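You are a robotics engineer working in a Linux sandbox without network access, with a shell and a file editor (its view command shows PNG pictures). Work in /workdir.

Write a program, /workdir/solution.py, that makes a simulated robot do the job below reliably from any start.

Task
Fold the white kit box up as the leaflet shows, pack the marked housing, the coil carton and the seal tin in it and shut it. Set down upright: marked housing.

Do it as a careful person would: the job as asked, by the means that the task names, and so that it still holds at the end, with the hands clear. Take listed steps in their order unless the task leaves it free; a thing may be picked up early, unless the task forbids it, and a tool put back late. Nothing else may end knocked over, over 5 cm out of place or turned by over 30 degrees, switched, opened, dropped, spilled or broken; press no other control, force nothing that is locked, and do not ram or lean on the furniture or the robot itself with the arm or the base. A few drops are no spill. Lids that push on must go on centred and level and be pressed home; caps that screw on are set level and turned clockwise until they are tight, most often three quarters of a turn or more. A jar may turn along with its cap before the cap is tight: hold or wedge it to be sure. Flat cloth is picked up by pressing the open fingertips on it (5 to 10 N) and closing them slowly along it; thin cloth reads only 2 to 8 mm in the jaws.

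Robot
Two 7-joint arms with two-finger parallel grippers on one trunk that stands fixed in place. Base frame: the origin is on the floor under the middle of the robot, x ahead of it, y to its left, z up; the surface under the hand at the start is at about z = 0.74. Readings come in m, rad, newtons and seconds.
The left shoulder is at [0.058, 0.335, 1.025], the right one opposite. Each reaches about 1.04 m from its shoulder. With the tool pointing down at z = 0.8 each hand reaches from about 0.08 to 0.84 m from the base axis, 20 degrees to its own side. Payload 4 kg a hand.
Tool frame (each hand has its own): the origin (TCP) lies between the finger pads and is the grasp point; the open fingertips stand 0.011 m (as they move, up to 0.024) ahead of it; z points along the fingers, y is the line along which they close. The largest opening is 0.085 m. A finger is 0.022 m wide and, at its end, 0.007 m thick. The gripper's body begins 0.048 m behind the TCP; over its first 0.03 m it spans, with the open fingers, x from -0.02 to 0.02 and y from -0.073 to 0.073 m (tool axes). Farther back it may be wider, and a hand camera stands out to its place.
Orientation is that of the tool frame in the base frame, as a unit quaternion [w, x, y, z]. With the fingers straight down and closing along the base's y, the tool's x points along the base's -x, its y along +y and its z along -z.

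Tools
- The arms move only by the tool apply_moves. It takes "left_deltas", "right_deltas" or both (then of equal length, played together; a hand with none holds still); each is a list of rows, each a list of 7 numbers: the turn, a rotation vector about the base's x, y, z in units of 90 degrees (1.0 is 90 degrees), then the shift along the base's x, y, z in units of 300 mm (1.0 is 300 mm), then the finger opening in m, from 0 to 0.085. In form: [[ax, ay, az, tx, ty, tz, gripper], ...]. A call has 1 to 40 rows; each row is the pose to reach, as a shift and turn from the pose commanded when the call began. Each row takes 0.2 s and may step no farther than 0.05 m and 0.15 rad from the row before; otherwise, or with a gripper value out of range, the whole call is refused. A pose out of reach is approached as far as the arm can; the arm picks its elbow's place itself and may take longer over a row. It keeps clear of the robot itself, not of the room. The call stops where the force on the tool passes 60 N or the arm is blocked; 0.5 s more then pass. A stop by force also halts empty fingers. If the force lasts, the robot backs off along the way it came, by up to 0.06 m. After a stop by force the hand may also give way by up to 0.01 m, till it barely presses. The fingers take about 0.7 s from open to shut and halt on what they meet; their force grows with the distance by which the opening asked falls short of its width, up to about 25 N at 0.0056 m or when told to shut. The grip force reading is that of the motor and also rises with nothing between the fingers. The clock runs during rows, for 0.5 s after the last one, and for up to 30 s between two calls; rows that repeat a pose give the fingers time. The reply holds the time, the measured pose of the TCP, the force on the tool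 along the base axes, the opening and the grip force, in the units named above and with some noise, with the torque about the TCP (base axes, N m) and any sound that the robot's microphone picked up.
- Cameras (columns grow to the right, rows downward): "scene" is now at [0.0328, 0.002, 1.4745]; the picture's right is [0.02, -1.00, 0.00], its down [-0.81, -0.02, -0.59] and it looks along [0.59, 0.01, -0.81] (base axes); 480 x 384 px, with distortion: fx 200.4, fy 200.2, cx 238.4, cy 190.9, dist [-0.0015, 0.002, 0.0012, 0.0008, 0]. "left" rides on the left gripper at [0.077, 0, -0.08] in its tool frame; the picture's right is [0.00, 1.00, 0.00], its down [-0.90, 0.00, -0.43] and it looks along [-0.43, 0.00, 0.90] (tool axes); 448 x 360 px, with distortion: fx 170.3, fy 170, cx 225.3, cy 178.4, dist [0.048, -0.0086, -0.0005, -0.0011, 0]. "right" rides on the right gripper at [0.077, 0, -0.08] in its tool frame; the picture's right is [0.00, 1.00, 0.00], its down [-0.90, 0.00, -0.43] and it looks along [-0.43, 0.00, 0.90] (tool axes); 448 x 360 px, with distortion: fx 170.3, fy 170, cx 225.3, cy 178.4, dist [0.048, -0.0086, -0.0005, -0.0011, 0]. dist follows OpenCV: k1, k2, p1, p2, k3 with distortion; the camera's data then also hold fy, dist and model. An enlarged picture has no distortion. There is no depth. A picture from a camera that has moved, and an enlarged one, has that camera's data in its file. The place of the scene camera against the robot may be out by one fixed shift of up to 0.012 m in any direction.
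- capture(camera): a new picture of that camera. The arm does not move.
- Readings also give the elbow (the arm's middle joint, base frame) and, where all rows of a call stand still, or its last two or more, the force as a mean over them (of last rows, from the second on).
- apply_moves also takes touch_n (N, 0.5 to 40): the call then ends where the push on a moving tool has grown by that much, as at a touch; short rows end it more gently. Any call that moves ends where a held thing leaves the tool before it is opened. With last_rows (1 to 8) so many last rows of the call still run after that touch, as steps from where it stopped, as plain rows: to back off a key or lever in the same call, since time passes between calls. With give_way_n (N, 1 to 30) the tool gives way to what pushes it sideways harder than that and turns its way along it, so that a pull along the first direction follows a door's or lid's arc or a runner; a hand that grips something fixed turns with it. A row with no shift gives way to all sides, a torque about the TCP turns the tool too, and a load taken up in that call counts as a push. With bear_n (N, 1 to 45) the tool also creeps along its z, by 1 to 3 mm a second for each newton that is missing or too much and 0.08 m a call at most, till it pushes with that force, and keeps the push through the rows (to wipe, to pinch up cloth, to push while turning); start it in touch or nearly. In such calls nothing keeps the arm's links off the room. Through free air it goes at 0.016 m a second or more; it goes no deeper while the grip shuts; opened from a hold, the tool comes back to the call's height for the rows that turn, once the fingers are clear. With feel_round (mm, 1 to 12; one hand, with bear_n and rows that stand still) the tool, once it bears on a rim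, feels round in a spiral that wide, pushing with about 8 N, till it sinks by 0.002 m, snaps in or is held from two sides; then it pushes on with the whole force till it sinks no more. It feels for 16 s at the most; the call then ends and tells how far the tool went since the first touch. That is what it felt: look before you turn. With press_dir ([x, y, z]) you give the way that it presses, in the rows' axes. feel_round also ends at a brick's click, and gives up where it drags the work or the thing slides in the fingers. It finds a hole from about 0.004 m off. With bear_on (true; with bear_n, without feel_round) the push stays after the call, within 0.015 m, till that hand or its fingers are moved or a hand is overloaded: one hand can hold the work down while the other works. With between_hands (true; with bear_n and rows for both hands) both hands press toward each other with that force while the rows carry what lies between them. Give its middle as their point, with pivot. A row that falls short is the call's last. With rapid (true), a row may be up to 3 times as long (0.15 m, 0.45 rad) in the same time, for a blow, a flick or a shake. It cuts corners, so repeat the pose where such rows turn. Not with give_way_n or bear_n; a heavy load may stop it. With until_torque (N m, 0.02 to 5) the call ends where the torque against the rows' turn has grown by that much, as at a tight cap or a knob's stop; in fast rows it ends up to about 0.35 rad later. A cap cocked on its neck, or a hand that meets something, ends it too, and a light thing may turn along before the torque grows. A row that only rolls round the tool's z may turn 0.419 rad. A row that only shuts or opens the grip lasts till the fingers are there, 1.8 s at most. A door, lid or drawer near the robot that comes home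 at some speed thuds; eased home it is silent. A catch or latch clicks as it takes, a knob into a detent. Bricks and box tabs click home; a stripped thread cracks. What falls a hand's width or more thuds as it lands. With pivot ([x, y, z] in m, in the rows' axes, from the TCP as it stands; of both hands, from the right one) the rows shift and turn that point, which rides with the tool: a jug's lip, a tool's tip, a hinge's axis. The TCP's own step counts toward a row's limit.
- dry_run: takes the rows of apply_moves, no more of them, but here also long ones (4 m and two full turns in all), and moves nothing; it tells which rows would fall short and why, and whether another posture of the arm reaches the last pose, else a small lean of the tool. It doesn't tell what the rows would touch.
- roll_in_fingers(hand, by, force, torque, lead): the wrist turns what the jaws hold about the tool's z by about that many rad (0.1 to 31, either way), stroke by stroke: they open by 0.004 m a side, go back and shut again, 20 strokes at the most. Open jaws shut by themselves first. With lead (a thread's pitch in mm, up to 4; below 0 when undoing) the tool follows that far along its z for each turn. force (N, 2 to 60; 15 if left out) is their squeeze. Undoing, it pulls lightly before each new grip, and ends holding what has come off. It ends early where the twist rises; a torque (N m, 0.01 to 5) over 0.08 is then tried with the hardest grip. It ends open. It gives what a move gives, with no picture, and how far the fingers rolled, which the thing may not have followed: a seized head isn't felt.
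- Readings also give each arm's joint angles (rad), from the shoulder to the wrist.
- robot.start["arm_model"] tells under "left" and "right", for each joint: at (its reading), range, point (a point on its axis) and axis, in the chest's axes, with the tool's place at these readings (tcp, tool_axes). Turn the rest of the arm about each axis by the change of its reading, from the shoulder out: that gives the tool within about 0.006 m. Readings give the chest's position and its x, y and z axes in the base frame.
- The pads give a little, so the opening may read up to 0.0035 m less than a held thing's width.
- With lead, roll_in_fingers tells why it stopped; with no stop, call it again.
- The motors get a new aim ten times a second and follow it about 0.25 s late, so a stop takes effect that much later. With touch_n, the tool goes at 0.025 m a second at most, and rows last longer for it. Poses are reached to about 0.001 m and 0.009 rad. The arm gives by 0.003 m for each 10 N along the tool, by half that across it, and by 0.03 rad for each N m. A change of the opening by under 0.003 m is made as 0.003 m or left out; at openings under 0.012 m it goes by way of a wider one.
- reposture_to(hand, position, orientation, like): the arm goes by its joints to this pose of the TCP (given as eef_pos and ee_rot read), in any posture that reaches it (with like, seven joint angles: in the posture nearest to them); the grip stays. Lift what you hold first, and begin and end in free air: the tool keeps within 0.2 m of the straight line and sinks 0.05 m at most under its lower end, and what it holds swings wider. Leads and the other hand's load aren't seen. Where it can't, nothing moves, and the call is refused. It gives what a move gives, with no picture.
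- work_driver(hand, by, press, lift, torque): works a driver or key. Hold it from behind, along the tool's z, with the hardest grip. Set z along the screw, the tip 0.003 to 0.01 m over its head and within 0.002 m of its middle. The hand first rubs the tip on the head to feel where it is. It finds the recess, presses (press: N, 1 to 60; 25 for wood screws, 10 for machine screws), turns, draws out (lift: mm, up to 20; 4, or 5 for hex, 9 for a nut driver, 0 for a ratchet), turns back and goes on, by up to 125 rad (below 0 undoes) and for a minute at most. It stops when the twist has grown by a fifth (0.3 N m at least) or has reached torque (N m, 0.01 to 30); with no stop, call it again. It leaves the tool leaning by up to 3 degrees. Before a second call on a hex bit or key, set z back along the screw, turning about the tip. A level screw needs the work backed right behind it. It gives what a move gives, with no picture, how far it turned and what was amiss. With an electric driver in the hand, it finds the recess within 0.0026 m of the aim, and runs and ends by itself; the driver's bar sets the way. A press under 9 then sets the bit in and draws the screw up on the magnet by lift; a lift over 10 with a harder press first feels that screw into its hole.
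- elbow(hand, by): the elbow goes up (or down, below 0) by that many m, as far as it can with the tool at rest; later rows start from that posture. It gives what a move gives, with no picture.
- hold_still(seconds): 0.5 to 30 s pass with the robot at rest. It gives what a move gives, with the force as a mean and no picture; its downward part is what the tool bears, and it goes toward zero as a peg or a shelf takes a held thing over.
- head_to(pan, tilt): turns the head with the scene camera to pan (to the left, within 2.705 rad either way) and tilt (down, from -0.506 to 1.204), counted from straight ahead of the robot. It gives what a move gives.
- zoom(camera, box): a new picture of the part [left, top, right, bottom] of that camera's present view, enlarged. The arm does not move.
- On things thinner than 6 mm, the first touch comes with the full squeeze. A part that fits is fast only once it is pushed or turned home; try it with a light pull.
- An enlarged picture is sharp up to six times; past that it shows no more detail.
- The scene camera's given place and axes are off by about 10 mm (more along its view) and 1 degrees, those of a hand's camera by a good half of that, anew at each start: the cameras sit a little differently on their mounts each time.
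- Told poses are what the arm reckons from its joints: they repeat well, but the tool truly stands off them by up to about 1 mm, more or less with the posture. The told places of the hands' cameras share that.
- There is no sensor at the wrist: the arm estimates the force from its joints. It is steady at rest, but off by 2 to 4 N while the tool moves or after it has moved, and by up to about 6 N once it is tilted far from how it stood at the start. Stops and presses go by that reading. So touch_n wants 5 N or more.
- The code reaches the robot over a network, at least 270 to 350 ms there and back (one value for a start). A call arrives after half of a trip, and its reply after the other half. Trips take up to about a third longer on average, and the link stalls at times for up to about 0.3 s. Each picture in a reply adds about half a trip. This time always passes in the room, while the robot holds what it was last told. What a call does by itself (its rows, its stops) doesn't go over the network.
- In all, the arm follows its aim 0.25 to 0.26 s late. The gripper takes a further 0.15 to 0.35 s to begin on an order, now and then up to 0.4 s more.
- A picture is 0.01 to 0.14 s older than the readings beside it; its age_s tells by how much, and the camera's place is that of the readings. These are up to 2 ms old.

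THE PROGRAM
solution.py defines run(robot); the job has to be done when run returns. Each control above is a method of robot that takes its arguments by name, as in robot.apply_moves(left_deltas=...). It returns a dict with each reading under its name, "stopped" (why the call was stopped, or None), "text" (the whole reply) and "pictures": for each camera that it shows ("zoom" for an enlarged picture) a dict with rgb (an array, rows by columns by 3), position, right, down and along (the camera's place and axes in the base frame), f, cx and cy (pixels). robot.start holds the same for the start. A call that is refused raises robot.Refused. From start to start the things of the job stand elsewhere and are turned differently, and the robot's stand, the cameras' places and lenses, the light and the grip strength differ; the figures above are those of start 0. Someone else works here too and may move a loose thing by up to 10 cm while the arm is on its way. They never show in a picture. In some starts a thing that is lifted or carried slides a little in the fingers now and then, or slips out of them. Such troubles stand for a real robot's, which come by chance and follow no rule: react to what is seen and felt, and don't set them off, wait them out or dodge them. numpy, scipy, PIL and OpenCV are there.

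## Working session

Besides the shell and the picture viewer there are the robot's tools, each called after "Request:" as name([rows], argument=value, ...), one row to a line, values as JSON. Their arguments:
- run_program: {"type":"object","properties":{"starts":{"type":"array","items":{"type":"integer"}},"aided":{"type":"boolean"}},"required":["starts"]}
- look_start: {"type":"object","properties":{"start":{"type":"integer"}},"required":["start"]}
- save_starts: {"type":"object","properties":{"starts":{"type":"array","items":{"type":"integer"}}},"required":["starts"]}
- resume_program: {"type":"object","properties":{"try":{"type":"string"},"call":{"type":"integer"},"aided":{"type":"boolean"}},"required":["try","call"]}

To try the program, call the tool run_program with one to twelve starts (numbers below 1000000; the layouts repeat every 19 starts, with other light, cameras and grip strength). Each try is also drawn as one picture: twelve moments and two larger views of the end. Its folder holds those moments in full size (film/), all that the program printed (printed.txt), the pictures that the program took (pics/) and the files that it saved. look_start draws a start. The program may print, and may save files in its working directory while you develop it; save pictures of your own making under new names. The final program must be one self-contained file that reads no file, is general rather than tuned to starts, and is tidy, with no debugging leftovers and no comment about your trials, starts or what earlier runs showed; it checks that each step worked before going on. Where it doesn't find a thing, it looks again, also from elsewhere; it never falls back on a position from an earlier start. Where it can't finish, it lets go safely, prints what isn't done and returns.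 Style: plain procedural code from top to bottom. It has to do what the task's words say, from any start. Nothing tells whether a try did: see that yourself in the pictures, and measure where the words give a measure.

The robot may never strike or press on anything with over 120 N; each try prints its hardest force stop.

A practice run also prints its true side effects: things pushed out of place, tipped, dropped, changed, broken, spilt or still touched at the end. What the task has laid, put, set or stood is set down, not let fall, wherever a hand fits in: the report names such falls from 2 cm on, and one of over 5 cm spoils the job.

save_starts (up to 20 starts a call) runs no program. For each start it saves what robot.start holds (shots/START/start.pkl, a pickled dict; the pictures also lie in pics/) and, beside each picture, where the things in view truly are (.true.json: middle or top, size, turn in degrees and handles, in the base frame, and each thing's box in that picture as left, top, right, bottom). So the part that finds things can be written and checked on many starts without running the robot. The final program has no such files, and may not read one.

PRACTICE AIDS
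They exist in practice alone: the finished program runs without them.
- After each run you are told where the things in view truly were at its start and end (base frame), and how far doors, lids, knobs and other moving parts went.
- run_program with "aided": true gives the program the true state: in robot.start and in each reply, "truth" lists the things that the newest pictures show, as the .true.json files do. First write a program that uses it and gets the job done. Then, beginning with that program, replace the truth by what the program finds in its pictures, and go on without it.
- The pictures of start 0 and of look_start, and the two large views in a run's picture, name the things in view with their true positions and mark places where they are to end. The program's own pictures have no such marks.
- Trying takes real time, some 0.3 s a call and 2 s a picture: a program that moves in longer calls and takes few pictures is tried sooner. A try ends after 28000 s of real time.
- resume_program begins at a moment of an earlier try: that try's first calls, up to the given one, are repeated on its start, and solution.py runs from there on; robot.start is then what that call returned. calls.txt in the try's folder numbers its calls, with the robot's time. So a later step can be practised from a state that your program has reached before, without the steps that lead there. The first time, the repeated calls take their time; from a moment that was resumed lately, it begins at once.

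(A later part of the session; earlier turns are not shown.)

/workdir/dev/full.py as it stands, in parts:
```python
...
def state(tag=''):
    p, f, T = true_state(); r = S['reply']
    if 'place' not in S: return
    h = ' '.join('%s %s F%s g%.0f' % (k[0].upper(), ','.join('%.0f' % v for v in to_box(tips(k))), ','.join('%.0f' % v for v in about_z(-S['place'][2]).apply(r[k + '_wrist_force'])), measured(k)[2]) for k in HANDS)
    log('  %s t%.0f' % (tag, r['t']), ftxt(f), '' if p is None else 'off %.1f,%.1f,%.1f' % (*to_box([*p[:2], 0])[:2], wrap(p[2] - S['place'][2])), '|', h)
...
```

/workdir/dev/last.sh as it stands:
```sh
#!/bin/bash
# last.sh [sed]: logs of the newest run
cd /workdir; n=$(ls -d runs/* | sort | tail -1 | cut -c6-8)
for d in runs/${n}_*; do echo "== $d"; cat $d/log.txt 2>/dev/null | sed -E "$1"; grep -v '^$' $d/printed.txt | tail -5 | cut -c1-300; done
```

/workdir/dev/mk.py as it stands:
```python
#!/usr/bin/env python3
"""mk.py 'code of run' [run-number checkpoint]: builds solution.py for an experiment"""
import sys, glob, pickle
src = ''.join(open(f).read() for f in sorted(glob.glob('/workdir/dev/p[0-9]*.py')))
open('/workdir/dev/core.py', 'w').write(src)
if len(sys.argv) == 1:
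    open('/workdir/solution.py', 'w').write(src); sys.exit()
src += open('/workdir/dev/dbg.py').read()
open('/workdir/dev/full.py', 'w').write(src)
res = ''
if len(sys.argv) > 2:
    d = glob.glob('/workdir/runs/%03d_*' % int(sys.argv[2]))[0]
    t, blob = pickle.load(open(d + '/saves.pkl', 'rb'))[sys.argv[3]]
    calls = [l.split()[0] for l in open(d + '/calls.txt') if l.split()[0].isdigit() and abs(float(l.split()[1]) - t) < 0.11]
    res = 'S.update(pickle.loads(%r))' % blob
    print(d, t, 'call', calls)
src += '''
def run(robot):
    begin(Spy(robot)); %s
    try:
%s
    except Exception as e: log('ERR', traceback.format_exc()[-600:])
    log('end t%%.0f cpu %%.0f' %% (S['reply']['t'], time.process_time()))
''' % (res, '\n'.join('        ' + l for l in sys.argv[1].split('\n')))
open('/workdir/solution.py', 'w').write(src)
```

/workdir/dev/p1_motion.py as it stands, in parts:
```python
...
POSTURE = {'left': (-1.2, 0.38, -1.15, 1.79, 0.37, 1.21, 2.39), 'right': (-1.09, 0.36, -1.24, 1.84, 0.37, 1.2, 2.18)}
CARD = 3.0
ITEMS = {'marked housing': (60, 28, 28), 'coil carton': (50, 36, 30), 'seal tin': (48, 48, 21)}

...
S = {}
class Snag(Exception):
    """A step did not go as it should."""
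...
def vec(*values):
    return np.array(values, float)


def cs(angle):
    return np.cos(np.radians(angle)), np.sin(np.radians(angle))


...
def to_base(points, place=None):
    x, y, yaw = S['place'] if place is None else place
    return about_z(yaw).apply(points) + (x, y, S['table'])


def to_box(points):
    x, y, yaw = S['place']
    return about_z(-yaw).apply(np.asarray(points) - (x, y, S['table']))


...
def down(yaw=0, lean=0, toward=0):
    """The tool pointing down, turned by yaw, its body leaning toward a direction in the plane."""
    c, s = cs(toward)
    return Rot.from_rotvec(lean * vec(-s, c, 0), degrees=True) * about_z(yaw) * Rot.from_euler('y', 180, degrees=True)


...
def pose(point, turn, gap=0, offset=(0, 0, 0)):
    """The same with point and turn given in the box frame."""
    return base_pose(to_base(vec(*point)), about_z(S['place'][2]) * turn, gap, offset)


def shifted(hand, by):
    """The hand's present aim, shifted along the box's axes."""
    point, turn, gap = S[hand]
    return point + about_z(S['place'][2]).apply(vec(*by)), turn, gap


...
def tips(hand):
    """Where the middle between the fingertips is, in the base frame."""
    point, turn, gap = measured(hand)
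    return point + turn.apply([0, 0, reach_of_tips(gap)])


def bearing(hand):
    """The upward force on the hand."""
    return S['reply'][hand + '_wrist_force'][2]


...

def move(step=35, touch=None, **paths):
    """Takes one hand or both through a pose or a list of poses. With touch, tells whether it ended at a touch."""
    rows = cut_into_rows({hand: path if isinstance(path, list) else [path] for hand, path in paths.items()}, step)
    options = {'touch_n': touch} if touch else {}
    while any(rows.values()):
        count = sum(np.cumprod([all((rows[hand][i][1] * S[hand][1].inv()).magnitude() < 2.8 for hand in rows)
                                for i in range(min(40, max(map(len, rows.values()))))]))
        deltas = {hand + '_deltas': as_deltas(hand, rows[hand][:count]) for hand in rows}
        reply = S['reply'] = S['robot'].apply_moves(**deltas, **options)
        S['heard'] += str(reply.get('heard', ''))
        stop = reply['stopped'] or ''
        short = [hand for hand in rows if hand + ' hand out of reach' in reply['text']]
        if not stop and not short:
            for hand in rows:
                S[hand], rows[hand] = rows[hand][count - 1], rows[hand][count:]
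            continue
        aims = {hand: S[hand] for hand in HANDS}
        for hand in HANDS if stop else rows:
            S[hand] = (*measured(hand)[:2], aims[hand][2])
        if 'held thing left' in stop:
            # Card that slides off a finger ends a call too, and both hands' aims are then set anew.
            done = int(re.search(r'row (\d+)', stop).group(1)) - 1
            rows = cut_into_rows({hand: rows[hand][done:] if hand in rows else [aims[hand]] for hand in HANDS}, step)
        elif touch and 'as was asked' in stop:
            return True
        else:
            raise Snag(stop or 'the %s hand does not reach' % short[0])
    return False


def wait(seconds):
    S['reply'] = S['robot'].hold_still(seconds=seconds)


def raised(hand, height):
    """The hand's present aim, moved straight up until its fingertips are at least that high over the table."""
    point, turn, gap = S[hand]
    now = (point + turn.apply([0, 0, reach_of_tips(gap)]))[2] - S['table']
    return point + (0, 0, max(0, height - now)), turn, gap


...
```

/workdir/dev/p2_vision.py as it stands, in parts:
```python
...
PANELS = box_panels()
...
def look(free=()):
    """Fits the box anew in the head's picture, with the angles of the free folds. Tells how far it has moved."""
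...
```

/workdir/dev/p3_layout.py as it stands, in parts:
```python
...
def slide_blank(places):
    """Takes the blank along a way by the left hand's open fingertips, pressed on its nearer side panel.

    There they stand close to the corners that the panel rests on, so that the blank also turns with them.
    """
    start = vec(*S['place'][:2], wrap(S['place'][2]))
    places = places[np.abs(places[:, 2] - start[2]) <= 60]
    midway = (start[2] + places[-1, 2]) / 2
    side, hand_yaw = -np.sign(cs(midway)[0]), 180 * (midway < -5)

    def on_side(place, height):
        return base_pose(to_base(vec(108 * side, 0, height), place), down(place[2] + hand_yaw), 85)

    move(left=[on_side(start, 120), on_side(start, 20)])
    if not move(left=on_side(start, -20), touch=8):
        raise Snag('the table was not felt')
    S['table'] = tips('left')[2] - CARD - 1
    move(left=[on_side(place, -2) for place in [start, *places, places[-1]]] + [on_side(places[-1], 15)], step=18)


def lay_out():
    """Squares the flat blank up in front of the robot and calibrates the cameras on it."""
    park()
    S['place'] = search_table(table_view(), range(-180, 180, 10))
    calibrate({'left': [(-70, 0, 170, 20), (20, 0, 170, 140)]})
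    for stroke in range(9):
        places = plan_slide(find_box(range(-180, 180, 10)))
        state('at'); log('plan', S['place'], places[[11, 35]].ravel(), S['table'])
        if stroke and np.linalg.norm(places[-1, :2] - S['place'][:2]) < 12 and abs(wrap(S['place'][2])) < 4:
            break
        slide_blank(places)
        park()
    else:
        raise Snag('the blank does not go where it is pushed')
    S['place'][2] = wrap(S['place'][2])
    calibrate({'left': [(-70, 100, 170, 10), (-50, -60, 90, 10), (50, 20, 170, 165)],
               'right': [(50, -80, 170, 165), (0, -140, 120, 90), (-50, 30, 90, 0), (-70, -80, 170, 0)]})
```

Request:
run_program(starts=[8,0,9], aided=true)

```text
start 8: the program ran to its end; ended at 38 s after 15 calls; force stops 0; side effects: kit box right side is still touched; picture: runs/040_start8/film.png
truly, at the start (base frame, m): white kit box middle [0.376, 0.166, 0.741], turned 175.0 degrees; marked housing middle [0.296, -0.182, 0.756], turned -79.0 degrees; white kit box inside top [0.376, 0.164, 0.743], turned 175.0 degrees; coil carton middle [0.518, -0.124, 0.755], turned -56.0 degrees; seal tin middle [0.439, -0.143, 0.75], turned -28.0 degrees; leaflet middle [0.696, 0.18, 0.873], turned -103.0 degrees; white kit box left side middle [0.479, 0.158, 0.741], turned to 0.0 degrees (shut 90.0, open 0.0); white kit box left front ear middle [0.486, 0.243, 0.741], turned to -0.0 degrees (shut 90.0, open 0.0); white kit box left back ear middle [0.472, 0.075, 0.741], turned to 0.0 degrees (shut 90.0, open 0.0); white kit box front wall middle [0.383, 0.249, 0.741], turned to -0.0 degrees (shut 90.0, open 0.0); white kit box lid flap middle [0.357, -0.068, 0.741], turned to 0.0 degrees (shut 90.0, open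 0.0); white kit box wall top middle [0.385, 0.274, 0.741], turned to -0.0 degrees (shut 90.0, open 0.0); white kit box inner wall middle [0.387, 0.298, 0.741], turned to 0.0 degrees (shut 90.0, open 0.0); white kit box left lid wing middle [0.455, -0.005, 0.741], turned to 0.0 degrees (shut 90.0, open 0.0); white kit box back wall middle [0.369, 0.083, 0.741], turned to -0.0 degrees (shut 90.0, open 0.0); white kit box lid middle [0.363, 0.005, 0.741], turned to -0.0 degrees (shut 90.0, open 0.0)
truly, at the end (base frame, m): white kit box middle [0.375, 0.197, 0.741], turned 173.0 degrees; marked housing middle [0.296, -0.182, 0.756], turned -79.0 degrees; white kit box inside top [0.375, 0.195, 0.743], turned 173.0 degrees; coil carton middle [0.518, -0.124, 0.755], turned -56.0 degrees; seal tin middle [0.439, -0.143, 0.75], turned -28.0 degrees; white kit box right side middle [0.273, 0.209, 0.741], turned to -0.1 degrees (shut 90.0, open 0.0); white kit box right front ear middle [0.283, 0.293, 0.742], turned to 1.3 degrees (shut 90.0, open 0.0); white kit box right back ear middle [0.264, 0.126, 0.742], turned to 0.4 degrees (shut 90.0, open 0.0); white kit box front wall middle [0.385, 0.279, 0.742], turned to 0.1 degrees (shut 90.0, open 0.0); white kit box back wall middle [0.366, 0.114, 0.741], turned to 0.0 degrees (shut 90.0, open 0.0); white kit box wall top middle [0.388, 0.304, 0.742], turned to -0.0 degrees (shut 90.0, open 0.0); white kit box inner wall middle [0.391, 0.329, 0.742], turned to -0.0 degrees (shut 90.0, open 0.0); white kit box right lid wing middle [0.264, 0.045, 0.742], turned to 0.0 degrees (shut 90.0, open 0.0); white kit box lid middle [0.357, 0.037, 0.742], turned to -0.0 degrees (shut 90.0, open 0.0); white kit box left side middle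 [0.478, 0.185, 0.742], turned to 0.0 degrees (shut 90.0, open 0.0); white kit box left front ear middle [0.487, 0.27, 0.742], turned to 0.2 degrees (shut 90.0, open 0.0)
truly, parts that move: white kit box left side turns from 90 (shut) to 0 (open) degrees: 0 at the start, 0 to 0 on the way, 0 at the end; white kit box left front ear turns from 90 (shut) to 0 (open) degrees: -0 at the start, -0 to 0.2 on the way, 0.2 at the end; white kit box left back ear turns from 90 (shut) to 0 (open) degrees: 0 at the start, 0 to 0 on the way, 0 at the end; white kit box front wall turns from 90 (shut) to 0 (open) degrees: -0 at the start, -0 to 0.1 on the way, 0.1 at the end; white kit box lid flap turns from 90 (shut) to 0 (open) degrees: 0 at the start, 0 to 0 on the way, 0 at the end; white kit box wall top turns from 90 (shut) to 0 (open) degrees: -0 at the start, -0 to -0 on the way, -0 at the end; white kit box inner wall turns from 90 (shut) to 0 (open) degrees: 0 at the start, 0 to 0 on the way, -0 at the end; white kit box left lid wing turns from 90 (shut) to 0 (open) degrees: 0 at the start, 0 to 0 on the way, 0 at the end

start 0: the program ran to its end; ended at 153 s after 50 calls; force stops 0; side effects: none; picture: runs/040_start0/film.png
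truly, at the start (base frame, m): white kit box middle [0.553, 0.071, 0.741], turned -147.0 degrees; marked housing middle [0.404, 0.014, 0.756], turned -137.0 degrees; white kit box inside top [0.553, 0.069, 0.743], turned -147.0 degrees; coil carton middle [0.516, -0.14, 0.755], turned 95.0 degrees; seal tin middle [0.767, -0.172, 0.75], turned -65.0 degrees; white kit box inner wall middle [0.481, 0.182, 0.741], turned to 0.0 degrees (shut 90.0, open 0.0); white kit box wall top middle [0.494, 0.161, 0.741], turned to -0.0 degrees (shut 90.0, open 0.0); white kit box front wall middle [0.507, 0.141, 0.741], turned to -0.0 degrees (shut 90.0, open 0.0); white kit box left front ear middle [0.593, 0.198, 0.741], turned to -0.0 degrees (shut 90.0, open 0.0); white kit box right front ear middle [0.42, 0.086, 0.741], turned to -0.0 degrees (shut 90.0, open 0.0); white kit box right back ear middle [0.511, -0.055, 0.741], turned to 0.0 degrees (shut 90.0, open 0.0); white kit box left side middle [0.639, 0.127, 0.741], turned to 0.0 degrees (shut 90.0, open 0.0); white kit box right lid wing middle [0.563, -0.117, 0.741], turned to 0.0 degrees (shut 90.0, open 0.0); white kit box right side middle [0.466, 0.015, 0.741], turned to 0.0 degrees (shut 90.0, open 0.0); red plug middle [0.441, -0.355, 0.747], turned -90.0 degrees; white kit box back wall middle [0.598, 0.001, 0.741], turned to -0.0 degrees (shut 90.0, open 0.0)
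truly, at the end (base frame, m): white kit box middle [0.536, 0.18, 0.741], turned -4.0 degrees; marked housing middle [0.404, 0.013, 0.756], turned -137.0 degrees; white kit box inside top [0.536, 0.182, 0.743], turned -4.0 degrees; coil carton middle [0.516, -0.14, 0.755], turned 95.0 degrees; seal tin middle [0.767, -0.172, 0.75], turned -65.0 degrees; red plug middle [0.441, -0.355, 0.747], turned -90.0 degrees; white kit box left lid wing middle [0.456, 0.351, 0.742], turned to 0.1 degrees (shut 90.0, open 0.0); white kit box lid flap middle [0.554, 0.414, 0.742], turned to -0.1 degrees (shut 90.0, open 0.0); red plug middle [0.441, -0.415, 0.747], turned -90.0 degrees; red air hose middle [0.56, -0.385, 0.743]; white kit box left back ear middle [0.44, 0.271, 0.742], turned to 0.5 degrees (shut 90.0, open 0.0); white kit box lid middle [0.548, 0.341, 0.742], turned to 0.0 degrees (shut 90.0, open 0.0); yellow plug middle [0.441, -0.475, 0.747], turned -90.0 degrees; white kit box back wall middle [0.542, 0.263, 0.742], turned to 0.0 degrees (shut 90.0, open 0.0); white kit box inner wall middle [0.525, 0.048, 0.742], turned to 0.0 degrees (shut 90.0, open 0.0); white kit box left side middle [0.433, 0.188, 0.742], turned to 0.0 degrees (shut 90.0, open 0.0)
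truly, parts that move: white kit box inner wall turns from 90 (shut) to 0 (open) degrees: 0 at the start, 0 to 0 on the way, 0 at the end; white kit box wall top turns from 90 (shut) to 0 (open) degrees: -0 at the start, -0 to -0 on the way, 0 at the end; white kit box front wall turns from 90 (shut) to 0 (open) degrees: -0 at the start, -0 to 0.2 on the way, 0.2 at the end; white kit box left front ear turns from 90 (shut) to 0 (open) degrees: -0 at the start, -0 to 0.4 on the way, 0.4 at the end; white kit box right front ear turns from 90 (shut) to 0 (open) degrees: -0 at the start, -0 to 0.4 on the way, 0.3 at the end; white kit box right back ear turns from 90 (shut) to 0 (open) degrees: 0 at the start, 0 to 0.5 on the way, 0.5 at the end; white kit box left side turns from 90 (shut) to 0 (open) degrees: 0 at the start, 0 to 0 on the way, 0 at the end; white kit box right lid wing turns from 90 (shut) to 0 (open) degrees: 0 at the start, 0 to 0.1 on the way, 0.1 at the end

start 9: the program ran to its end; ended at 63 s after 25 calls; force stops 0; side effects: none; picture: runs/040_start9/film.png
truly, at the start (base frame, m): white kit box middle [0.458, 0.259, 0.741], turned -13.0 degrees; marked housing middle [0.495, -0.148, 0.756], turned -162.0 degrees; white kit box inside top [0.458, 0.261, 0.743], turned -13.0 degrees; coil carton middle [0.524, -0.039, 0.755], turned 77.0 degrees; seal tin middle [0.377, 0.044, 0.75], turned -128.0 degrees; white kit box inner wall middle [0.428, 0.13, 0.741], turned to 0.0 degrees (shut 90.0, open 0.0); white kit box back wall middle [0.476, 0.341, 0.741], turned to -0.0 degrees (shut 90.0, open 0.0); white kit box wall top middle [0.433, 0.154, 0.741], turned to -0.0 degrees (shut 90.0, open 0.0); white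 kit box left back ear middle [0.376, 0.363, 0.741], turned to 0.0 degrees (shut 90.0, open 0.0); white kit box left side middle [0.357, 0.282, 0.741], turned to 0.0 degrees (shut 90.0, open 0.0); white kit box lid middle [0.494, 0.417, 0.741], turned to -0.0 degrees (shut 90.0, open 0.0); white kit box right front ear middle [0.539, 0.153, 0.741], turned to -0.0 degrees (shut 90.0, open 0.0); white kit box front wall middle [0.439, 0.178, 0.741], turned to -0.0 degrees (shut 90.0, open 0.0); white kit box right back ear middle [0.576, 0.317, 0.741], turned to 0.0 degrees (shut 90.0, open 0.0); white kit box right side middle [0.558, 0.236, 0.741], turned to 0.0 degrees (shut 90.0, open 0.0); white kit box left lid wing middle [0.404, 0.44, 0.741], turned to 0.0 degrees (shut 90.0, open 0.0)
truly, at the end (base frame, m): white kit box middle [0.454, 0.251, 0.742], turned -2.0 degrees; marked housing middle [0.495, -0.148, 0.756], turned -162.0 degrees; white kit box inside top [0.454, 0.253, 0.743], turned -2.0 degrees; coil carton middle [0.524, -0.039, 0.755], turned 77.0 degrees; seal tin middle [0.377, 0.044, 0.75], turned -128.0 degrees; white kit box left lid wing middle [0.368, 0.419, 0.742], turned to 0.0 degrees (shut 90.0, open 0.0); white kit box lid middle [0.461, 0.412, 0.742], turned to -0.0 degrees (shut 90.0, open 0.0); white kit box lid flap middle [0.464, 0.486, 0.742], turned to -0.0 degrees (shut 90.0, open 0.0); white kit box left back ear middle [0.355, 0.338, 0.742], turned to 0.4 degrees (shut 90.0, open 0.0); white kit box back wall middle [0.458, 0.334, 0.742], turned to 0.0 degrees (shut 90.0, open 0.0); red plug middle [0.341, -0.305, 0.747], turned -90.0 degrees; red air hose middle [0.46, -0.335, 0.743]; white kit box right lid wing middle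 [0.554, 0.411, 0.742], turned to -0.0 degrees (shut 90.0, open 0.0); red plug middle [0.341, -0.365, 0.747], turned -90.0 degrees; white kit box left side middle [0.351, 0.255, 0.742], turned to -0.0 degrees (shut 90.0, open 0.0); white kit box right back ear middle [0.56, 0.33, 0.742], turned to 0.0 degrees (shut 90.0, open 0.0)
truly, parts that move: white kit box inner wall turns from 90 (shut) to 0 (open) degrees: 0 at the start, 0 to 0 on the way, -0 at the end; white kit box back wall turns from 90 (shut) to 0 (open) degrees: -0 at the start, -0 to -0 on the way, 0 at the end; white kit box wall top turns from 90 (shut) to 0 (open) degrees: -0 at the start, -0 to -0 on the way, -0 at the end; white kit box left back ear turns from 90 (shut) to 0 (open) degrees: 0 at the start, 0 to 0.4 on the way, 0.4 at the end; white kit box left side turns from 90 (shut) to 0 (open) degrees: 0 at the start, 0 to 0 on the way, -0 at the end; white kit box lid turns from 90 (shut) to 0 (open) degrees: -0 at the start, -0 to -0 on the way, -0 at the end; white kit box right front ear turns from 90 (shut) to 0 (open) degrees: -0 at the start, -0 to -0 on the way, 0 at the end; white kit box front wall turns from 90 (shut) to 0 (open) degrees: -0 at the start, -0 to 0.2 on the way, 0.2 at the end
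```

```bash
cd /workdir; dev/last.sh 's/\|.*//'
```

```text
== runs/040_start0
  at t21  off 0.0,0.8,-0.7 
plan [ 552.3   71.4 -146.3] [ 521.2  281.6 -146.3  535.   180.     0. ] 740.0
  at t40  off -2.4,1.7,-0.6 
plan [ 566.6  198.2 -127.6] [ 498.4  270.5 -127.6  535.   180.     0. ] 739.8858948367157
  at t57  off -1.8,1.9,-0.7 
plan [535.9 227.6 -96.4] [514.3 230.6 -96.4 535.  180.    0. ] 739.8858948022794
  at t73  off -1.2,3.0,-0.7 
plan [506.1 191.5 -68.6] [487.4 221.8 -68.6 530.  180.    0. ] 740.0857977466364
  at t91  off -0.1,3.2,-0.3 
plan [495.3 176.3 -39.7] [502.1 201.5 -39.7 535.  180.    0. ] 739.8858171779361
  at t112  off 0.3,2.5,-0.9 
plan [522.9 169.9 -13.8] [522.  191.5 -13.8 535.  180.    0. ] 739.8858366344779
  at t134  off 1.3,3.0,-0.5 
plan [534.1 177.6  -3.7] [530.8 175.1  -3.7 530.  180.    0. ] 740.1858948677778
   KEY right hand out of reach, approached as far as the arm can row 6 (row 6: joint 6, 7 at its end (1 is at the shoulder); short by 0.018 m and 0.07 rad)
ERR ^^^^^^^^^^^^^^^^^^^^^^^^^^^^^^^^^^^^^^^^^^^^^^^^^^^^^^^^^^^^^
               'right': [(50, -80, 170, 165), (0, -140, 120, 90), (-50, 30, 90, 0), (-70, -80, 170, 0)]})
               ^^^^^^^^^^^^^^^^^^^^^^^^^^^^^^^^^^^^^^^^^^^^^^^^^^^^^^^^^^^^^^^^^^^^^^^^^^^^^^^^^^^^^^^^^^
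  File "solution.py", line 446, in calibrate
    move(**{hand: base_pose(middle + (x, y, z), down(yaw), 85)})
    ~~~~^^^^^^^^^^^^^^^^^^^^^^^^^^^^^^^^^^^^^^^^^^^^^^^^^^^^^^^^
  File "solution.py", line 147, in move
    raise Snag(stop or 'the %s hand does not reach' % short[0])
<run_path>.Snag: the right hand does not reach

end t153 cpu 9
== runs/040_start8
  at t20  off -0.4,0.8,-0.5 
plan [ 375.6  167.2 -184.3] [367.8 274.9 175.7 370.  140.    0. ] 740.0
   KEY left hand out of reach, approached as far as the arm can row 7 (row 7: joint 4 at its end (1 is at the shoulder); short by 0.008 m and 0.0 rad)
ERR t(); state('cal'); log(S['error']); checkpoint('laid')
                 ~~~~~~~^^
  File "solution.py", line 584, in lay_out
    slide_blank(places)
    ~~~~~~~~~~~^^^^^^^^
  File "solution.py", line 571, in slide_blank
    move(left=[on_side(place, -2) for place in [start, *places, places[-1]]] + [on_side(places[-1], 15)], step=18)
    ~~~~^^^^^^^^^^^^^^^^^^^^^^^^^^^^^^^^^^^^^^^^^^^^^^^^^^^^^^^^^^^^^^^^^^^^^^^^^^^^^^^^^^^^^^^^^^^^^^^^^^^^^^^^^^
  File "solution.py", line 147, in move
    raise Snag(stop or 'the %s hand does not reach' % short[0])
<run_path>.Snag: the left hand does not reach

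end t38 cpu 4
== runs/040_start9
  at t19  off -1.0,-1.8,-0.6 
plan [458.8 260.7 -12.4] [446.3 251.2 -12.4 455.  250.    0. ] 740.0
  at t44  off -1.4,-1.2,-0.1 
plan [455.9 252.5  -1.9] [455.4 250.   -1.9 455.  250.    0. ] 740.0858171766342
   KEY right hand out of reach, approached as far as the arm can row 8 (row 8: joint 6, 7 at its end (1 is at the shoulder); short by 0.034 m and 0.122 rad)
ERR ^^^^^^^^^^^^^^^^^^^^^^^^^^^^^^^^^^^^^^^^^^^^^^^^^^^^^^^^^^^^^
               'right': [(50, -80, 170, 165), (0, -140, 120, 90), (-50, 30, 90, 0), (-70, -80, 170, 0)]})
               ^^^^^^^^^^^^^^^^^^^^^^^^^^^^^^^^^^^^^^^^^^^^^^^^^^^^^^^^^^^^^^^^^^^^^^^^^^^^^^^^^^^^^^^^^^
  File "solution.py", line 446, in calibrate
    move(**{hand: base_pose(middle + (x, y, z), down(yaw), 85)})
    ~~~~^^^^^^^^^^^^^^^^^^^^^^^^^^^^^^^^^^^^^^^^^^^^^^^^^^^^^^^^
  File "solution.py", line 147, in move
    raise Snag(stop or 'the %s hand does not reach' % short[0])
<run_path>.Snag: the right hand does not reach

end t63 cpu 5
```

```bash
cd /workdir; python3 - <<'E'
s=open('dev/p3_layout.py').read()
s=s.replace("""    places = places[np.abs(places[:, 2] - start[2]) <= 60]
    midway = (start[2] + places[-1, 2]) / 2
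    side, hand_yaw = -np.sign(cs(midway)[0]), 180 * (midway < -5)
""","""    places = places[np.abs(places[:, 2] - start[2]) <= 48]
    midway = (start[2] + places[-1, 2]) / 2
    side, hand_yaw = -np.sign(cs(midway)[0]), 180 * (midway < -2)
    if min(np.linalg.norm(to_base(vec(108 * side, 0, 0), place)[:2] - LEFT_SHOULDER) for place in [start, *places]) < 250:
        side = -side
""")
s=s.replace("pressed on its nearer side panel","pressed on a side panel")
s=s.replace("for stroke in range(9)","for stroke in range(16)")
s=s.replace("""               'right': [(50, -80, 170, 165), (0, -140, 120, 90), (-50, 30, 90, 0), (-70, -80, 170, 0)]})""","""               'right': [(40, -130, 120, 160), (0, -190, 120, 90), (-50, -80, 60, 10), (-70, -140, 140, 20)]})""")
open('dev/p3_layout.py','w').write(s)
s=open('dev/p1_motion.py').read()
s=s.replace("CARD = 3.0\n","LEFT_SHOULDER = (58, 335)\nCARD = 3.0\n")
s=s.replace("def move(step=35, touch=None, **paths):","def move(step=35, touch=None, roughly=False, **paths):")
s=s.replace("""        else:
            raise Snag(stop or""","""        elif roughly and not stop:
            return False
        else:
            raise Snag(stop or""")
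open('dev/p1_motion.py','w').write(s)
s=open('dev/p2_vision.py').read()
s=s.replace("down(yaw), 85)})\n            views","down(yaw), 85)}, roughly=True)\n            views")
open('dev/p2_vision.py','w').write(s)
E
cat > dev/p4_fold.py <<'E'

# ---------------------------------------------------------------- folding

def aside(hand):
    """The way up and out of the head's view of the box."""
    where = (0, 300, 110) if hand == 'left' else (0, -230, 100)
    return [raised(hand, 75), pose(where, down(10), S[hand][2])]


def press(hand, x, y, turn, force=29, height=CARD):
    """Brings the shut fingers down on the box and leaves them pushing."""
    def at(z):
        return pose((x, y, height + z), turn)

    move(**{hand: [raised(hand, 75), at(80 - height / 2), at(30), at(6)]})
    free = bearing(hand)
    move(**{hand: [at(1), at(-3), at(-7), at(-7)]})
    push = bearing(hand) - free
    stiffness = np.clip(push / max(to_box(tips(hand))[2] - height + 7, 1), 1.1, 3.5)
    move(step=5, **{hand: [at(-7 - np.clip((force - push) / stiffness, -5, 17))] * 2})
    state('press f0 %.0f k %.1f' % (free, stiffness))


def break_crease(hand, holder, finger, width, outward, top, lean=0, low=-2):
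    """Lifts a flat panel off the table: the fingertip presses against its free edge and carries it up by friction."""
    def arc(angle):
        return finger(width * cs(angle)[0] - 12, low + width * cs(angle)[1], lean)

    held = S[holder]
    move(**{hand: [finger(width + 6, 70, lean), finger(width + 5, 12, lean)]})
    move(step=6, **{hand: [finger(width + 3, low, lean)] * 2})
    move(step=4, **{hand: [arc(0)] * 2, holder: shifted(holder, 6.6 * vec(*cs(outward), 0))}); state('push')
    move(step=6, **{hand: [arc(angle) for angle in np.linspace(5, top, 8)]}); state('arc')
    move(step=10, **{hand: [finger(width + 7, width * cs(top)[1] - 3, lean), finger(width + 7, 4, lean)], holder: held}); state('rel')


def fold_over(hand, finger, width, most, dwell, lean):
    """Pushes a lifted panel over by its outer face, holds it there so that the crease takes a set, and lets it come back."""
    def arc(angle):
        c, s = cs(angle)
        return finger((width - 9.5) * c + 1.5 * s, 1.5 + (width - 9.5) * s - 1.5 * c, lean(angle))

    move(step=12, **{hand: [finger(width, 3, lean(0))] + [arc(angle) for angle in np.linspace(15, most, 12)]}); state('over')
    wait(dwell)
    move(step=20, **{hand: [arc(angle) for angle in np.linspace(most, 0.47 * most, 5)[1:]]})
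    move(**{hand: aside(hand)})


def edge_of_fingers(crease, sx, y):
    """Poses for the shut fingers' narrow side, so far out from a crease along y and so high."""
    def finger(out, z, lean):
        return pose((sx * (crease + out), y, z), down(0, lean, 90 - 90 * sx), 0, (11 * sx, 0, 0))
    return finger


def outer_finger(x, crease, sy, gap):
    """Poses for the pad of the open hand's outer finger, so far out from a crease along x and so high."""
    def finger(out, z, lean):
        return pose((x, crease + sy * out, z), down(0, lean, 90 * sy), gap, (0, sy * gap / 2, 0))
    return finger


def straightening(angle):
    return np.clip(8 - (angle - 45) / 2, 0, 8)


def raise_sides():
    press('right', 0, -42, down(0, 35, -90))
    for sx in (-1, 1):
        look()
        finger = edge_of_fingers(81.5, sx, 25)
        move(left=finger(48, 85, 0))
        break_crease('left', 'right', finger, 41.8, 90 - 90 * sx, 40)
        fold_over('left', finger, 41.8, 142, 7, straightening)
        S['folds']['side', sx] = 85
        look([('side', sx)]); state('side')


def turn_ear(hand, sx, sy, most=155):
    """The shut fingers sweep an ear round its upright crease."""
    def at(angle, z=10):
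        c, s = cs(angle)
        point = vec(sx * 84, sy * 58.3) + 36 * vec(-sx * s, sy * c) + (1.5 + 11 * abs(c) + 8 * abs(s)) * vec(sx * c, sy * s)
        return pose((*point, z), down(0, 12, 90 * sy))

    move(**{hand: [at(-25, 80), at(-25)]})
    move(step=15, **{hand: [at(angle) for angle in np.linspace(0, most, 11)]}); state('ear over')
    wait(3)
    move(step=25, **{hand: [at(angle) for angle in np.linspace(most, 75, 4)[1:]] + [at(75, 75)] + aside(hand)})


def turn_ears_in():
    for hand, sy in (('left', 1), ('right', -1)):
        if hand == 'right':
            move(right=aside('right'))
            look()
            press('left', 0, 42, down(0, 35, 90))
            look()
        for sx in (1, -1):
            turn_ear(hand, sx, sy)
            S['folds']['ear', sx, sy] = 85
            look([('ear', sx, sy), ('side', sx)]); state('ear')


def raise_front():
    finger, width = outer_finger(0, -61.5, -1, 60), 89.5

    def arc(angle):
        return finger(width * cs(angle)[0] - 10, width * cs(angle)[1], 12)

    held = S['left']
    move(right=[finger(width + 8, 70, 12), finger(width + 8, 12, 12)])
    move(step=6, right=[finger(width + 4, 0, 12)] * 2)
    move(step=4, right=[arc(0)] * 2, left=shifted('left', (0, -5.5, 0))); state('front push')
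    move(step=6, right=[arc(angle) for angle in range(3, 19, 3)]
         + [finger(*at) for at in ((68, 33, 14), (60, 37, 16), (50, 40, 18), (44, 40, 20))]); state('front curl')
    move(step=20, right=[finger(70, 35, 25), finger(95, 20, 35), finger(80, 7, 40)], left=held); state('front rel')
    move(step=8, right=[finger(56, 7, 40)] + [finger(52 * cs(angle)[0] + 1, 52 * cs(angle)[1], 40 - angle / 9)
                                              for angle in (12, 20, 28, 36, 44, 52, 60, 70, 80, 90)]); state('front up')
    wait(2)
    move(step=20, right=[finger(20, 50, 30), finger(50, 45, 30), finger(110, 25, 35)]); state('front rel')
    S['folds'].update({'front wall': 45, 'wall top': 20, 'inner wall': 20})
    look(['front wall', 'wall top', 'inner wall'])


def roll_over():
    def inner(x, out, z, gap):
        return pose((x, -61.5 - out, z), down(0, 38, -90), gap, (0, gap / 2, 0))

    def outer(out, z, lean, gap):
        return pose((-45, -61.5 - out, z), down(0, lean, -90), gap, (0, -gap / 2, 0))

    def pinch(z, gap=0):
        return pose((-45, -58.1, z), down(), gap)

    move(right=[inner(0, 72, 54, 60)] * 2); state('roll ready')
    move(step=8, right=[inner(0, out, z, 60) for out, z in ((40, 56), (20, 60), (5, 61), (-10, 61))]); state('roll')
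    move(right=[inner(-45, -10, 61, gap) for gap in (55, 50, 45, 42, 42)]); state('narrow')
    move(step=5, right=outer(2, 36, 38, 42)); state('upright')
    for z, lean, gap in ((33, 25, 40), (29, 12, 36), (24, 0, 31), (17, 0, 23), (12, 0, 16), (9, 0, 9)):
        move(step=5, right=[outer(1.5, z, lean, S['right'][2])] + [outer(1.5, z, lean, gap)] * 2); state('down %d' % z)
    S['heard'] = ''
    move(right=[pinch(9)] * 4); state('pinch')
    move(right=[pinch(z) for z in (4, 4, 4, -2, -2, -2, -8, -8, -8)]); state('drag')
    turn = down(0, 40, 90)
    move(left=[pose((0, 42, 40), turn), pose((50, 20, 75), turn), pose((52, -58, 68), turn)])
    move(left=[pose((52, -58, z), turn) for z in (48, 48, 42, 42, 42, 36, 36, 36, 30, 30, 30)]); state('top')
    move(right=[pinch(6)] * 2)
    move(step=20, left=[pose((52, -56, 70), turn), pose((40, 20, 90), turn)]); state('off')
    move(right=[pinch(8, 30)] * 4); state('open')
    move(left=aside('left'), right=aside('right'))
    S['folds'].update({'front wall': 90, 'wall top': 85, 'inner wall': 95})
    S['folds'].update({name: 90 for name in PANELS if name[0] in ('side', 'ear')})
    look(['front wall', 'wall top', 'inner wall'])
    press('right', 0, -58, down(90), 26, 46); state('squared')
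    move(right=aside('right'))
    look(['front wall', 'wall top', 'inner wall'])


def raise_wings():
    press('right', 0, 126, down(0, 35, -90))
    for sx in (-1, 1):
        look()

        def finger(out, z, lean):
            turn = Rot.from_euler('x', -max(0, -lean), degrees=True) * down(0, max(0, lean), 90 - 90 * sx)
            return pose((sx * (77.3 + out), 182, z), turn, 0, (11 * sx, 0, 0))

        break_crease('left', 'right', finger, 34, 90 - 90 * sx, 45, low=-1 - sx)
        fold_over('left', finger, 34, 165, 6, lambda angle: np.clip(8 - (angle - 45) / 2.8, -10, 8))
        S['folds']['wing', sx] = 95
        look([('wing', sx)]); state('wing')


def raise_flap():
    press('right', -25, 158, down(0, 35, -90))
    look()
    finger = outer_finger(20, 217.8, 1, 24)
    break_crease('left', 'right', finger, 34, 90, 45, lean=12, low=0)
    fold_over('left', finger, 34, 108, 3, lambda angle: 22)
    S['folds']['flap'] = 58
    look(['flap']); state('flap')
    move(right=aside('right'))
    look(['flap', ('wing', 1), ('wing', -1)])

E
python3 dev/mk.py "get_ready(); lay_out(); state('cal'); log(S['error'])
for f in (raise_sides, turn_ears_in, raise_front, roll_over, raise_wings, raise_flap): checkpoint(f.__name__); log(f.__name__); f()
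checkpoint('folded')"
```

```text
(no output)
```

Request:
run_program(starts=[9,14,15], aided=true)

```text
start 9: the program ran to its end; ended at 77 s after 34 calls; force stops 0; side effects: none; picture: runs/041_start9/film.png
truly, at the start (base frame, m): white kit box middle [0.458, 0.259, 0.741], turned -13.0 degrees; marked housing middle [0.495, -0.148, 0.756], turned -162.0 degrees; white kit box inside top [0.458, 0.261, 0.743], turned -13.0 degrees; coil carton middle [0.524, -0.039, 0.755], turned 77.0 degrees; seal tin middle [0.377, 0.044, 0.75], turned -128.0 degrees; white kit box inner wall middle [0.428, 0.13, 0.741], turned to 0.0 degrees (shut 90.0, open 0.0); white kit box back wall middle [0.476, 0.341, 0.741], turned to -0.0 degrees (shut 90.0, open 0.0); white kit box wall top middle [0.433, 0.154, 0.741], turned to -0.0 degrees (shut 90.0, open 0.0); white kit box left back ear middle [0.376, 0.363, 0.741], turned to 0.0 degrees (shut 90.0, open 0.0); white kit box left side middle [0.357, 0.282, 0.741], turned to 0.0 degrees (shut 90.0, open 0.0); white kit box lid middle [0.494, 0.417, 0.741], turned to -0.0 degrees (shut 90.0, open 0.0); white kit box right front ear middle [0.539, 0.153, 0.741], turned to -0.0 degrees (shut 90.0, open 0.0); white kit box front wall middle [0.439, 0.178, 0.741], turned to -0.0 degrees (shut 90.0, open 0.0); white kit box right back ear middle [0.576, 0.317, 0.741], turned to 0.0 degrees (shut 90.0, open 0.0); white kit box right side middle [0.558, 0.236, 0.741], turned to 0.0 degrees (shut 90.0, open 0.0); white kit box left lid wing middle [0.404, 0.44, 0.741], turned to 0.0 degrees (shut 90.0, open 0.0)
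truly, at the end (base frame, m): white kit box middle [0.454, 0.25, 0.742], turned -3.0 degrees; marked housing middle [0.495, -0.148, 0.756], turned -162.0 degrees; white kit box inside top [0.454, 0.252, 0.743], turned -3.0 degrees; coil carton middle [0.524, -0.039, 0.755], turned 77.0 degrees; seal tin middle [0.377, 0.044, 0.75], turned -128.0 degrees; red plug middle [0.341, -0.365, 0.747], turned -90.0 degrees; white kit box left lid wing middle [0.369, 0.418, 0.742], turned to 0.0 degrees (shut 90.0, open 0.0); yellow plug middle [0.341, -0.425, 0.747], turned -90.0 degrees; red air hose middle [0.46, -0.335, 0.743]; white kit box lid middle [0.461, 0.411, 0.742], turned to -0.0 degrees (shut 90.0, open 0.0); white kit box lid flap middle [0.464, 0.484, 0.742], turned to -0.0 degrees (shut 90.0, open 0.0); red plug middle [0.341, -0.305, 0.747], turned -90.0 degrees; white kit box left back ear middle [0.355, 0.337, 0.742], turned to 0.4 degrees (shut 90.0, open 0.0); white kit box back wall middle [0.458, 0.333, 0.742], turned to 0.0 degrees (shut 90.0, open 0.0); white kit box right lid wing middle [0.554, 0.409, 0.742], turned to -0.0 degrees (shut 90.0, open 0.0); white kit box left side middle [0.351, 0.254, 0.742], turned to -0.0 degrees (shut 90.0, open 0.0)
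truly, parts that move: white kit box inner wall turns from 90 (shut) to 0 (open) degrees: 0 at the start, 0 to 0 on the way, -0 at the end; white kit box back wall turns from 90 (shut) to 0 (open) degrees: -0 at the start, -0 to -0 on the way, 0 at the end; white kit box wall top turns from 90 (shut) to 0 (open) degrees: -0 at the start, -0 to -0 on the way, -0 at the end; white kit box left back ear turns from 90 (shut) to 0 (open) degrees: 0 at the start, 0 to 0.4 on the way, 0.4 at the end; white kit box left side turns from 90 (shut) to 0 (open) degrees: 0 at the start, 0 to 0 on the way, -0 at the end; white kit box lid turns from 90 (shut) to 0 (open) degrees: -0 at the start, -0 to -0 on the way, -0 at the end; white kit box right front ear turns from 90 (shut) to 0 (open) degrees: -0 at the start, -0 to -0 on the way, 0 at the end; white kit box front wall turns from 90 (shut) to 0 (open) degrees: -0 at the start, -0 to 0.1 on the way, 0.1 at the end

start 14: the program ran to its end; ended at 77 s after 34 calls; force stops 0; side effects: none; picture: runs/041_start14/film.png
truly, at the start (base frame, m): white kit box middle [0.363, 0.138, 0.741], turned -11.0 degrees; marked housing middle [0.266, -0.067, 0.756], turned -124.0 degrees; white kit box inside top [0.364, 0.14, 0.743], turned -11.0 degrees; coil carton middle [0.356, -0.143, 0.755], turned -89.0 degrees; seal tin middle [0.5, -0.079, 0.75], turned -103.0 degrees; white kit box right back ear middle [0.48, 0.199, 0.741], turned to 0.0 degrees (shut 90.0, open 0.0); white kit box right lid wing middle [0.486, 0.281, 0.741], turned to 0.0 degrees (shut 90.0, open 0.0); white kit box right side middle [0.464, 0.118, 0.741], turned to 0.0 degrees (shut 90.0, open 0.0); leaflet middle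 [0.711, 0.123, 0.873], turned -98.0 degrees; white kit box back wall middle [0.379, 0.22, 0.741], turned to -0.0 degrees (shut 90.0, open 0.0); white kit box lid middle [0.394, 0.296, 0.741], turned to -0.0 degrees (shut 90.0, open 0.0); white kit box right front ear middle [0.448, 0.035, 0.741], turned to -0.0 degrees (shut 90.0, open 0.0); white kit box lid flap middle [0.409, 0.369, 0.741], turned to 0.0 degrees (shut 90.0, open 0.0); white kit box front wall middle [0.347, 0.056, 0.741], turned to -0.0 degrees (shut 90.0, open 0.0); white kit box wall top middle [0.342, 0.032, 0.741], turned to -0.0 degrees (shut 90.0, open 0.0); white kit box left back ear middle [0.278, 0.239, 0.741], turned to 0.0 degrees (shut 90.0, open 0.0)
truly, at the end (base frame, m): white kit box middle [0.403, 0.138, 0.742], turned -1.0 degrees; marked housing middle [0.266, -0.067, 0.756], turned -124.0 degrees; white kit box inside top [0.403, 0.14, 0.743], turned -1.0 degrees; coil carton middle [0.356, -0.143, 0.755], turned -89.0 degrees; seal tin middle [0.5, -0.079, 0.75], turned -103.0 degrees; red air hose middle [0.41, -0.435, 0.743]; white kit box lid flap middle [0.406, 0.373, 0.742], turned to -0.0 degrees (shut 90.0, open 0.0); red plug middle [0.291, -0.405, 0.747], turned -90.0 degrees; red plug middle [0.291, -0.465, 0.747], turned -90.0 degrees; white kit box lid middle [0.405, 0.299, 0.742], turned to -0.0 degrees (shut 90.0, open 0.0); white kit box left lid wing middle [0.312, 0.304, 0.742], turned to 0.0 degrees (shut 90.0, open 0.0); yellow plug middle [0.291, -0.525, 0.747], turned -90.0 degrees; white kit box right lid wing middle [0.498, 0.3, 0.742], turned to -0.0 degrees (shut 90.0, open 0.0); white kit box back wall middle [0.404, 0.221, 0.742], turned to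 0.0 degrees (shut 90.0, open 0.0); white kit box left back ear middle [0.301, 0.222, 0.742], turned to 0.4 degrees (shut 90.0, open 0.0); white kit box right back ear middle [0.507, 0.219, 0.742], turned to 0.0 degrees (shut 90.0, open 0.0)
truly, parts that move: white kit box right back ear turns from 90 (shut) to 0 (open) degrees: 0 at the start, 0 to 0 on the way, 0 at the end; white kit box right lid wing turns from 90 (shut) to 0 (open) degrees: 0 at the start, 0 to 0 on the way, -0 at the end; white kit box right side turns from 90 (shut) to 0 (open) degrees: 0 at the start, 0 to 0 on the way, 0 at the end; white kit box back wall turns from 90 (shut) to 0 (open) degrees: -0 at the start, -0 to -0 on the way, 0 at the end; white kit box lid turns from 90 (shut) to 0 (open) degrees: -0 at the start, -0 to -0 on the way, -0 at the end; white kit box right front ear turns from 90 (shut) to 0 (open) degrees: -0 at the start, -0 to 0.2 on the way, 0.2 at the end; white kit box lid flap turns from 90 (shut) to 0 (open) degrees: 0 at the start, 0 to 0 on the way, -0 at the end; white kit box front wall turns from 90 (shut) to 0 (open) degrees: -0 at the start, -0 to 0.2 on the way, 0.2 at the end

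start 15: the program ran to its end; ended at 76 s after 34 calls; force stops 0; side effects: none; picture: runs/041_start15/film.png
truly, at the start (base frame, m): white kit box middle [0.504, 0.144, 0.741], turned -15.0 degrees; marked housing middle [0.576, -0.134, 0.756], turned 166.0 degrees; white kit box inside top [0.504, 0.146, 0.743], turned -15.0 degrees; coil carton middle [0.414, -0.126, 0.755], turned -100.0 degrees; seal tin middle [0.707, -0.068, 0.75], turned 133.0 degrees; white kit box lid middle [0.545, 0.3, 0.741], turned to -0.0 degrees (shut 90.0, open 0.0); white kit box lid flap middle [0.564, 0.371, 0.741], turned to 0.0 degrees (shut 90.0, open 0.0); white kit box back wall middle [0.525, 0.225, 0.741], turned to -0.0 degrees (shut 90.0, open 0.0); white kit box right lid wing middle [0.635, 0.279, 0.741], turned to 0.0 degrees (shut 90.0, open 0.0); white kit box left lid wing middle [0.456, 0.326, 0.741], turned to 0.0 degrees (shut 90.0, open 0.0); white kit box right back ear middle [0.624, 0.198, 0.741], turned to 0.0 degrees (shut 90.0, open 0.0); white kit box left back ear middle [0.425, 0.25, 0.741], turned to 0.0 degrees (shut 90.0, open 0.0); white kit box right side middle [0.604, 0.118, 0.741], turned to 0.0 degrees (shut 90.0, open 0.0); white kit box left side middle [0.404, 0.171, 0.741], turned to 0.0 degrees (shut 90.0, open 0.0); red plug middle [0.441, -0.405, 0.747], turned -90.0 degrees; white kit box front wall middle [0.482, 0.064, 0.741], turned to -0.0 degrees (shut 90.0, open 0.0)
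truly, at the end (base frame, m): white kit box middle [0.497, 0.139, 0.742], turned -2.0 degrees; marked housing middle [0.576, -0.134, 0.756], turned 166.0 degrees; white kit box inside top [0.497, 0.141, 0.743], turned -2.0 degrees; coil carton middle [0.414, -0.126, 0.755], turned -100.0 degrees; seal tin middle [0.707, -0.068, 0.75], turned 133.0 degrees; red plug middle [0.441, -0.405, 0.747], turned -90.0 degrees; red plug middle [0.441, -0.465, 0.747], turned -90.0 degrees; white kit box lid flap middle [0.506, 0.374, 0.741], turned to 0.0 degrees (shut 90.0, open 0.0); yellow plug middle [0.441, -0.525, 0.747], turned -90.0 degrees; white kit box left lid wing middle [0.41, 0.306, 0.742], turned to 0.0 degrees (shut 90.0, open 0.0); red air hose middle [0.56, -0.435, 0.743]; white kit box lid middle [0.503, 0.3, 0.742], turned to -0.0 degrees (shut 90.0, open 0.0); white kit box left back ear middle [0.397, 0.226, 0.742], turned to 0.3 degrees (shut 90.0, open 0.0); white kit box right lid wing middle [0.596, 0.299, 0.742], turned to -0.0 degrees (shut 90.0, open 0.0); white kit box back wall middle [0.5, 0.222, 0.742], turned to 0.0 degrees (shut 90.0, open 0.0); white kit box left side middle [0.394, 0.143, 0.742], turned to -0.0 degrees (shut 90.0, open 0.0)
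truly, parts that move: white kit box lid turns from 90 (shut) to 0 (open) degrees: -0 at the start, -0 to -0 on the way, -0 at the end; white kit box lid flap turns from 90 (shut) to 0 (open) degrees: 0 at the start, 0 to 0 on the way, 0 at the end; white kit box back wall turns from 90 (shut) to 0 (open) degrees: -0 at the start, -0 to -0 on the way, 0 at the end; white kit box right lid wing turns from 90 (shut) to 0 (open) degrees: 0 at the start, 0 to 0 on the way, -0 at the end; white kit box left lid wing turns from 90 (shut) to 0 (open) degrees: 0 at the start, 0 to 0 on the way, 0 at the end; white kit box right back ear turns from 90 (shut) to 0 (open) degrees: 0 at the start, 0 to 0 on the way, 0 at the end; white kit box left back ear turns from 90 (shut) to 0 (open) degrees: 0 at the start, 0 to 0.3 on the way, 0.3 at the end; white kit box right side turns from 90 (shut) to 0 (open) degrees: 0 at the start, 0 to 0 on the way, 0 at the end
```

```bash
cd /workdir; dev/last.sh 's/\|.*//' | grep -E '==|look|ERR|Snag|KEY|scene|^[a-z]|cal|Error'
```

```text
== runs/041_start14
plan [361.9 140.1 -11.4] [384.1 146.  -11.4 405.  140.    0. ] 740.0
plan [401.1 140.2  -1.1] [408.  145.   -1.1 405.  140.    0. ] 740.3858754580008
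   KEY right hand out of reach, approached as far as the arm can row 8 (row 8: joint 6, 7 at its end (1 is at the shoulder); short by 0.016 m and 0.07 rad)
ERR ~~^^
    calibrate({'left': [(-70, 100, 170, 10), (-50, -60, 90, 10), (50, 20, 170, 165)],
  File "solution.py", line 468, in calibrate
    raise Snag('the pictures of the blank do not agree')
<run_path>.Snag: the pictures of the blank do not agree
end t76 cpu 14
== runs/041_start15
plan [505.4 145.6 -14.2] [495.7 146.5 -14.2 495.  140.    0. ] 740.0
plan [498.5 140.3  -1.7] [491.6 145.   -1.7 495.  140.    0. ] 740.0858171810656
   KEY right hand out of reach, approached as far as the arm can row 7 (row 7: joint 6, 7 at its end (1 is at the shoulder); short by 0.028 m and 0.122 rad)
   KEY right hand out of reach, approached as far as the arm can row 4 (row 4: joint 6, 7 at its end (1 is at the shoulder); short by 0.012 m and 0.017 rad)
ERR ~~^^
    calibrate({'left': [(-70, 100, 170, 10), (-50, -60, 90, 10), (50, 20, 170, 165)],
  File "solution.py", line 468, in calibrate
    raise Snag('the pictures of the blank do not agree')
<run_path>.Snag: the pictures of the blank do not agree
end t76 cpu 13
== runs/041_start9
plan [458.1 260.3 -12.8] [445.9 251.2 -12.8 455.  250.    0. ] 740.0
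plan [454.8 251.   -2.5] [454.8 250.   -2.5 455.  250.    0. ] 740.0858365721133
   KEY right hand out of reach, approached as far as the arm can row 8 (row 8: joint 6, 7 at its end (1 is at the shoulder); short by 0.031 m and 0.122 rad)
   KEY right hand out of reach, approached as far as the arm can row 6 (row 6: joint 6, 7 at its end (1 is at the shoulder); short by 0.012 m and 0.0 rad)
ERR ~~^^
    calibrate({'left': [(-70, 100, 170, 10), (-50, -60, 90, 10), (50, 20, 170, 165)],
  File "solution.py", line 468, in calibrate
    raise Snag('the pictures of the blank do not agree')
<run_path>.Snag: the pictures of the blank do not agree
end t77 cpu 13
```

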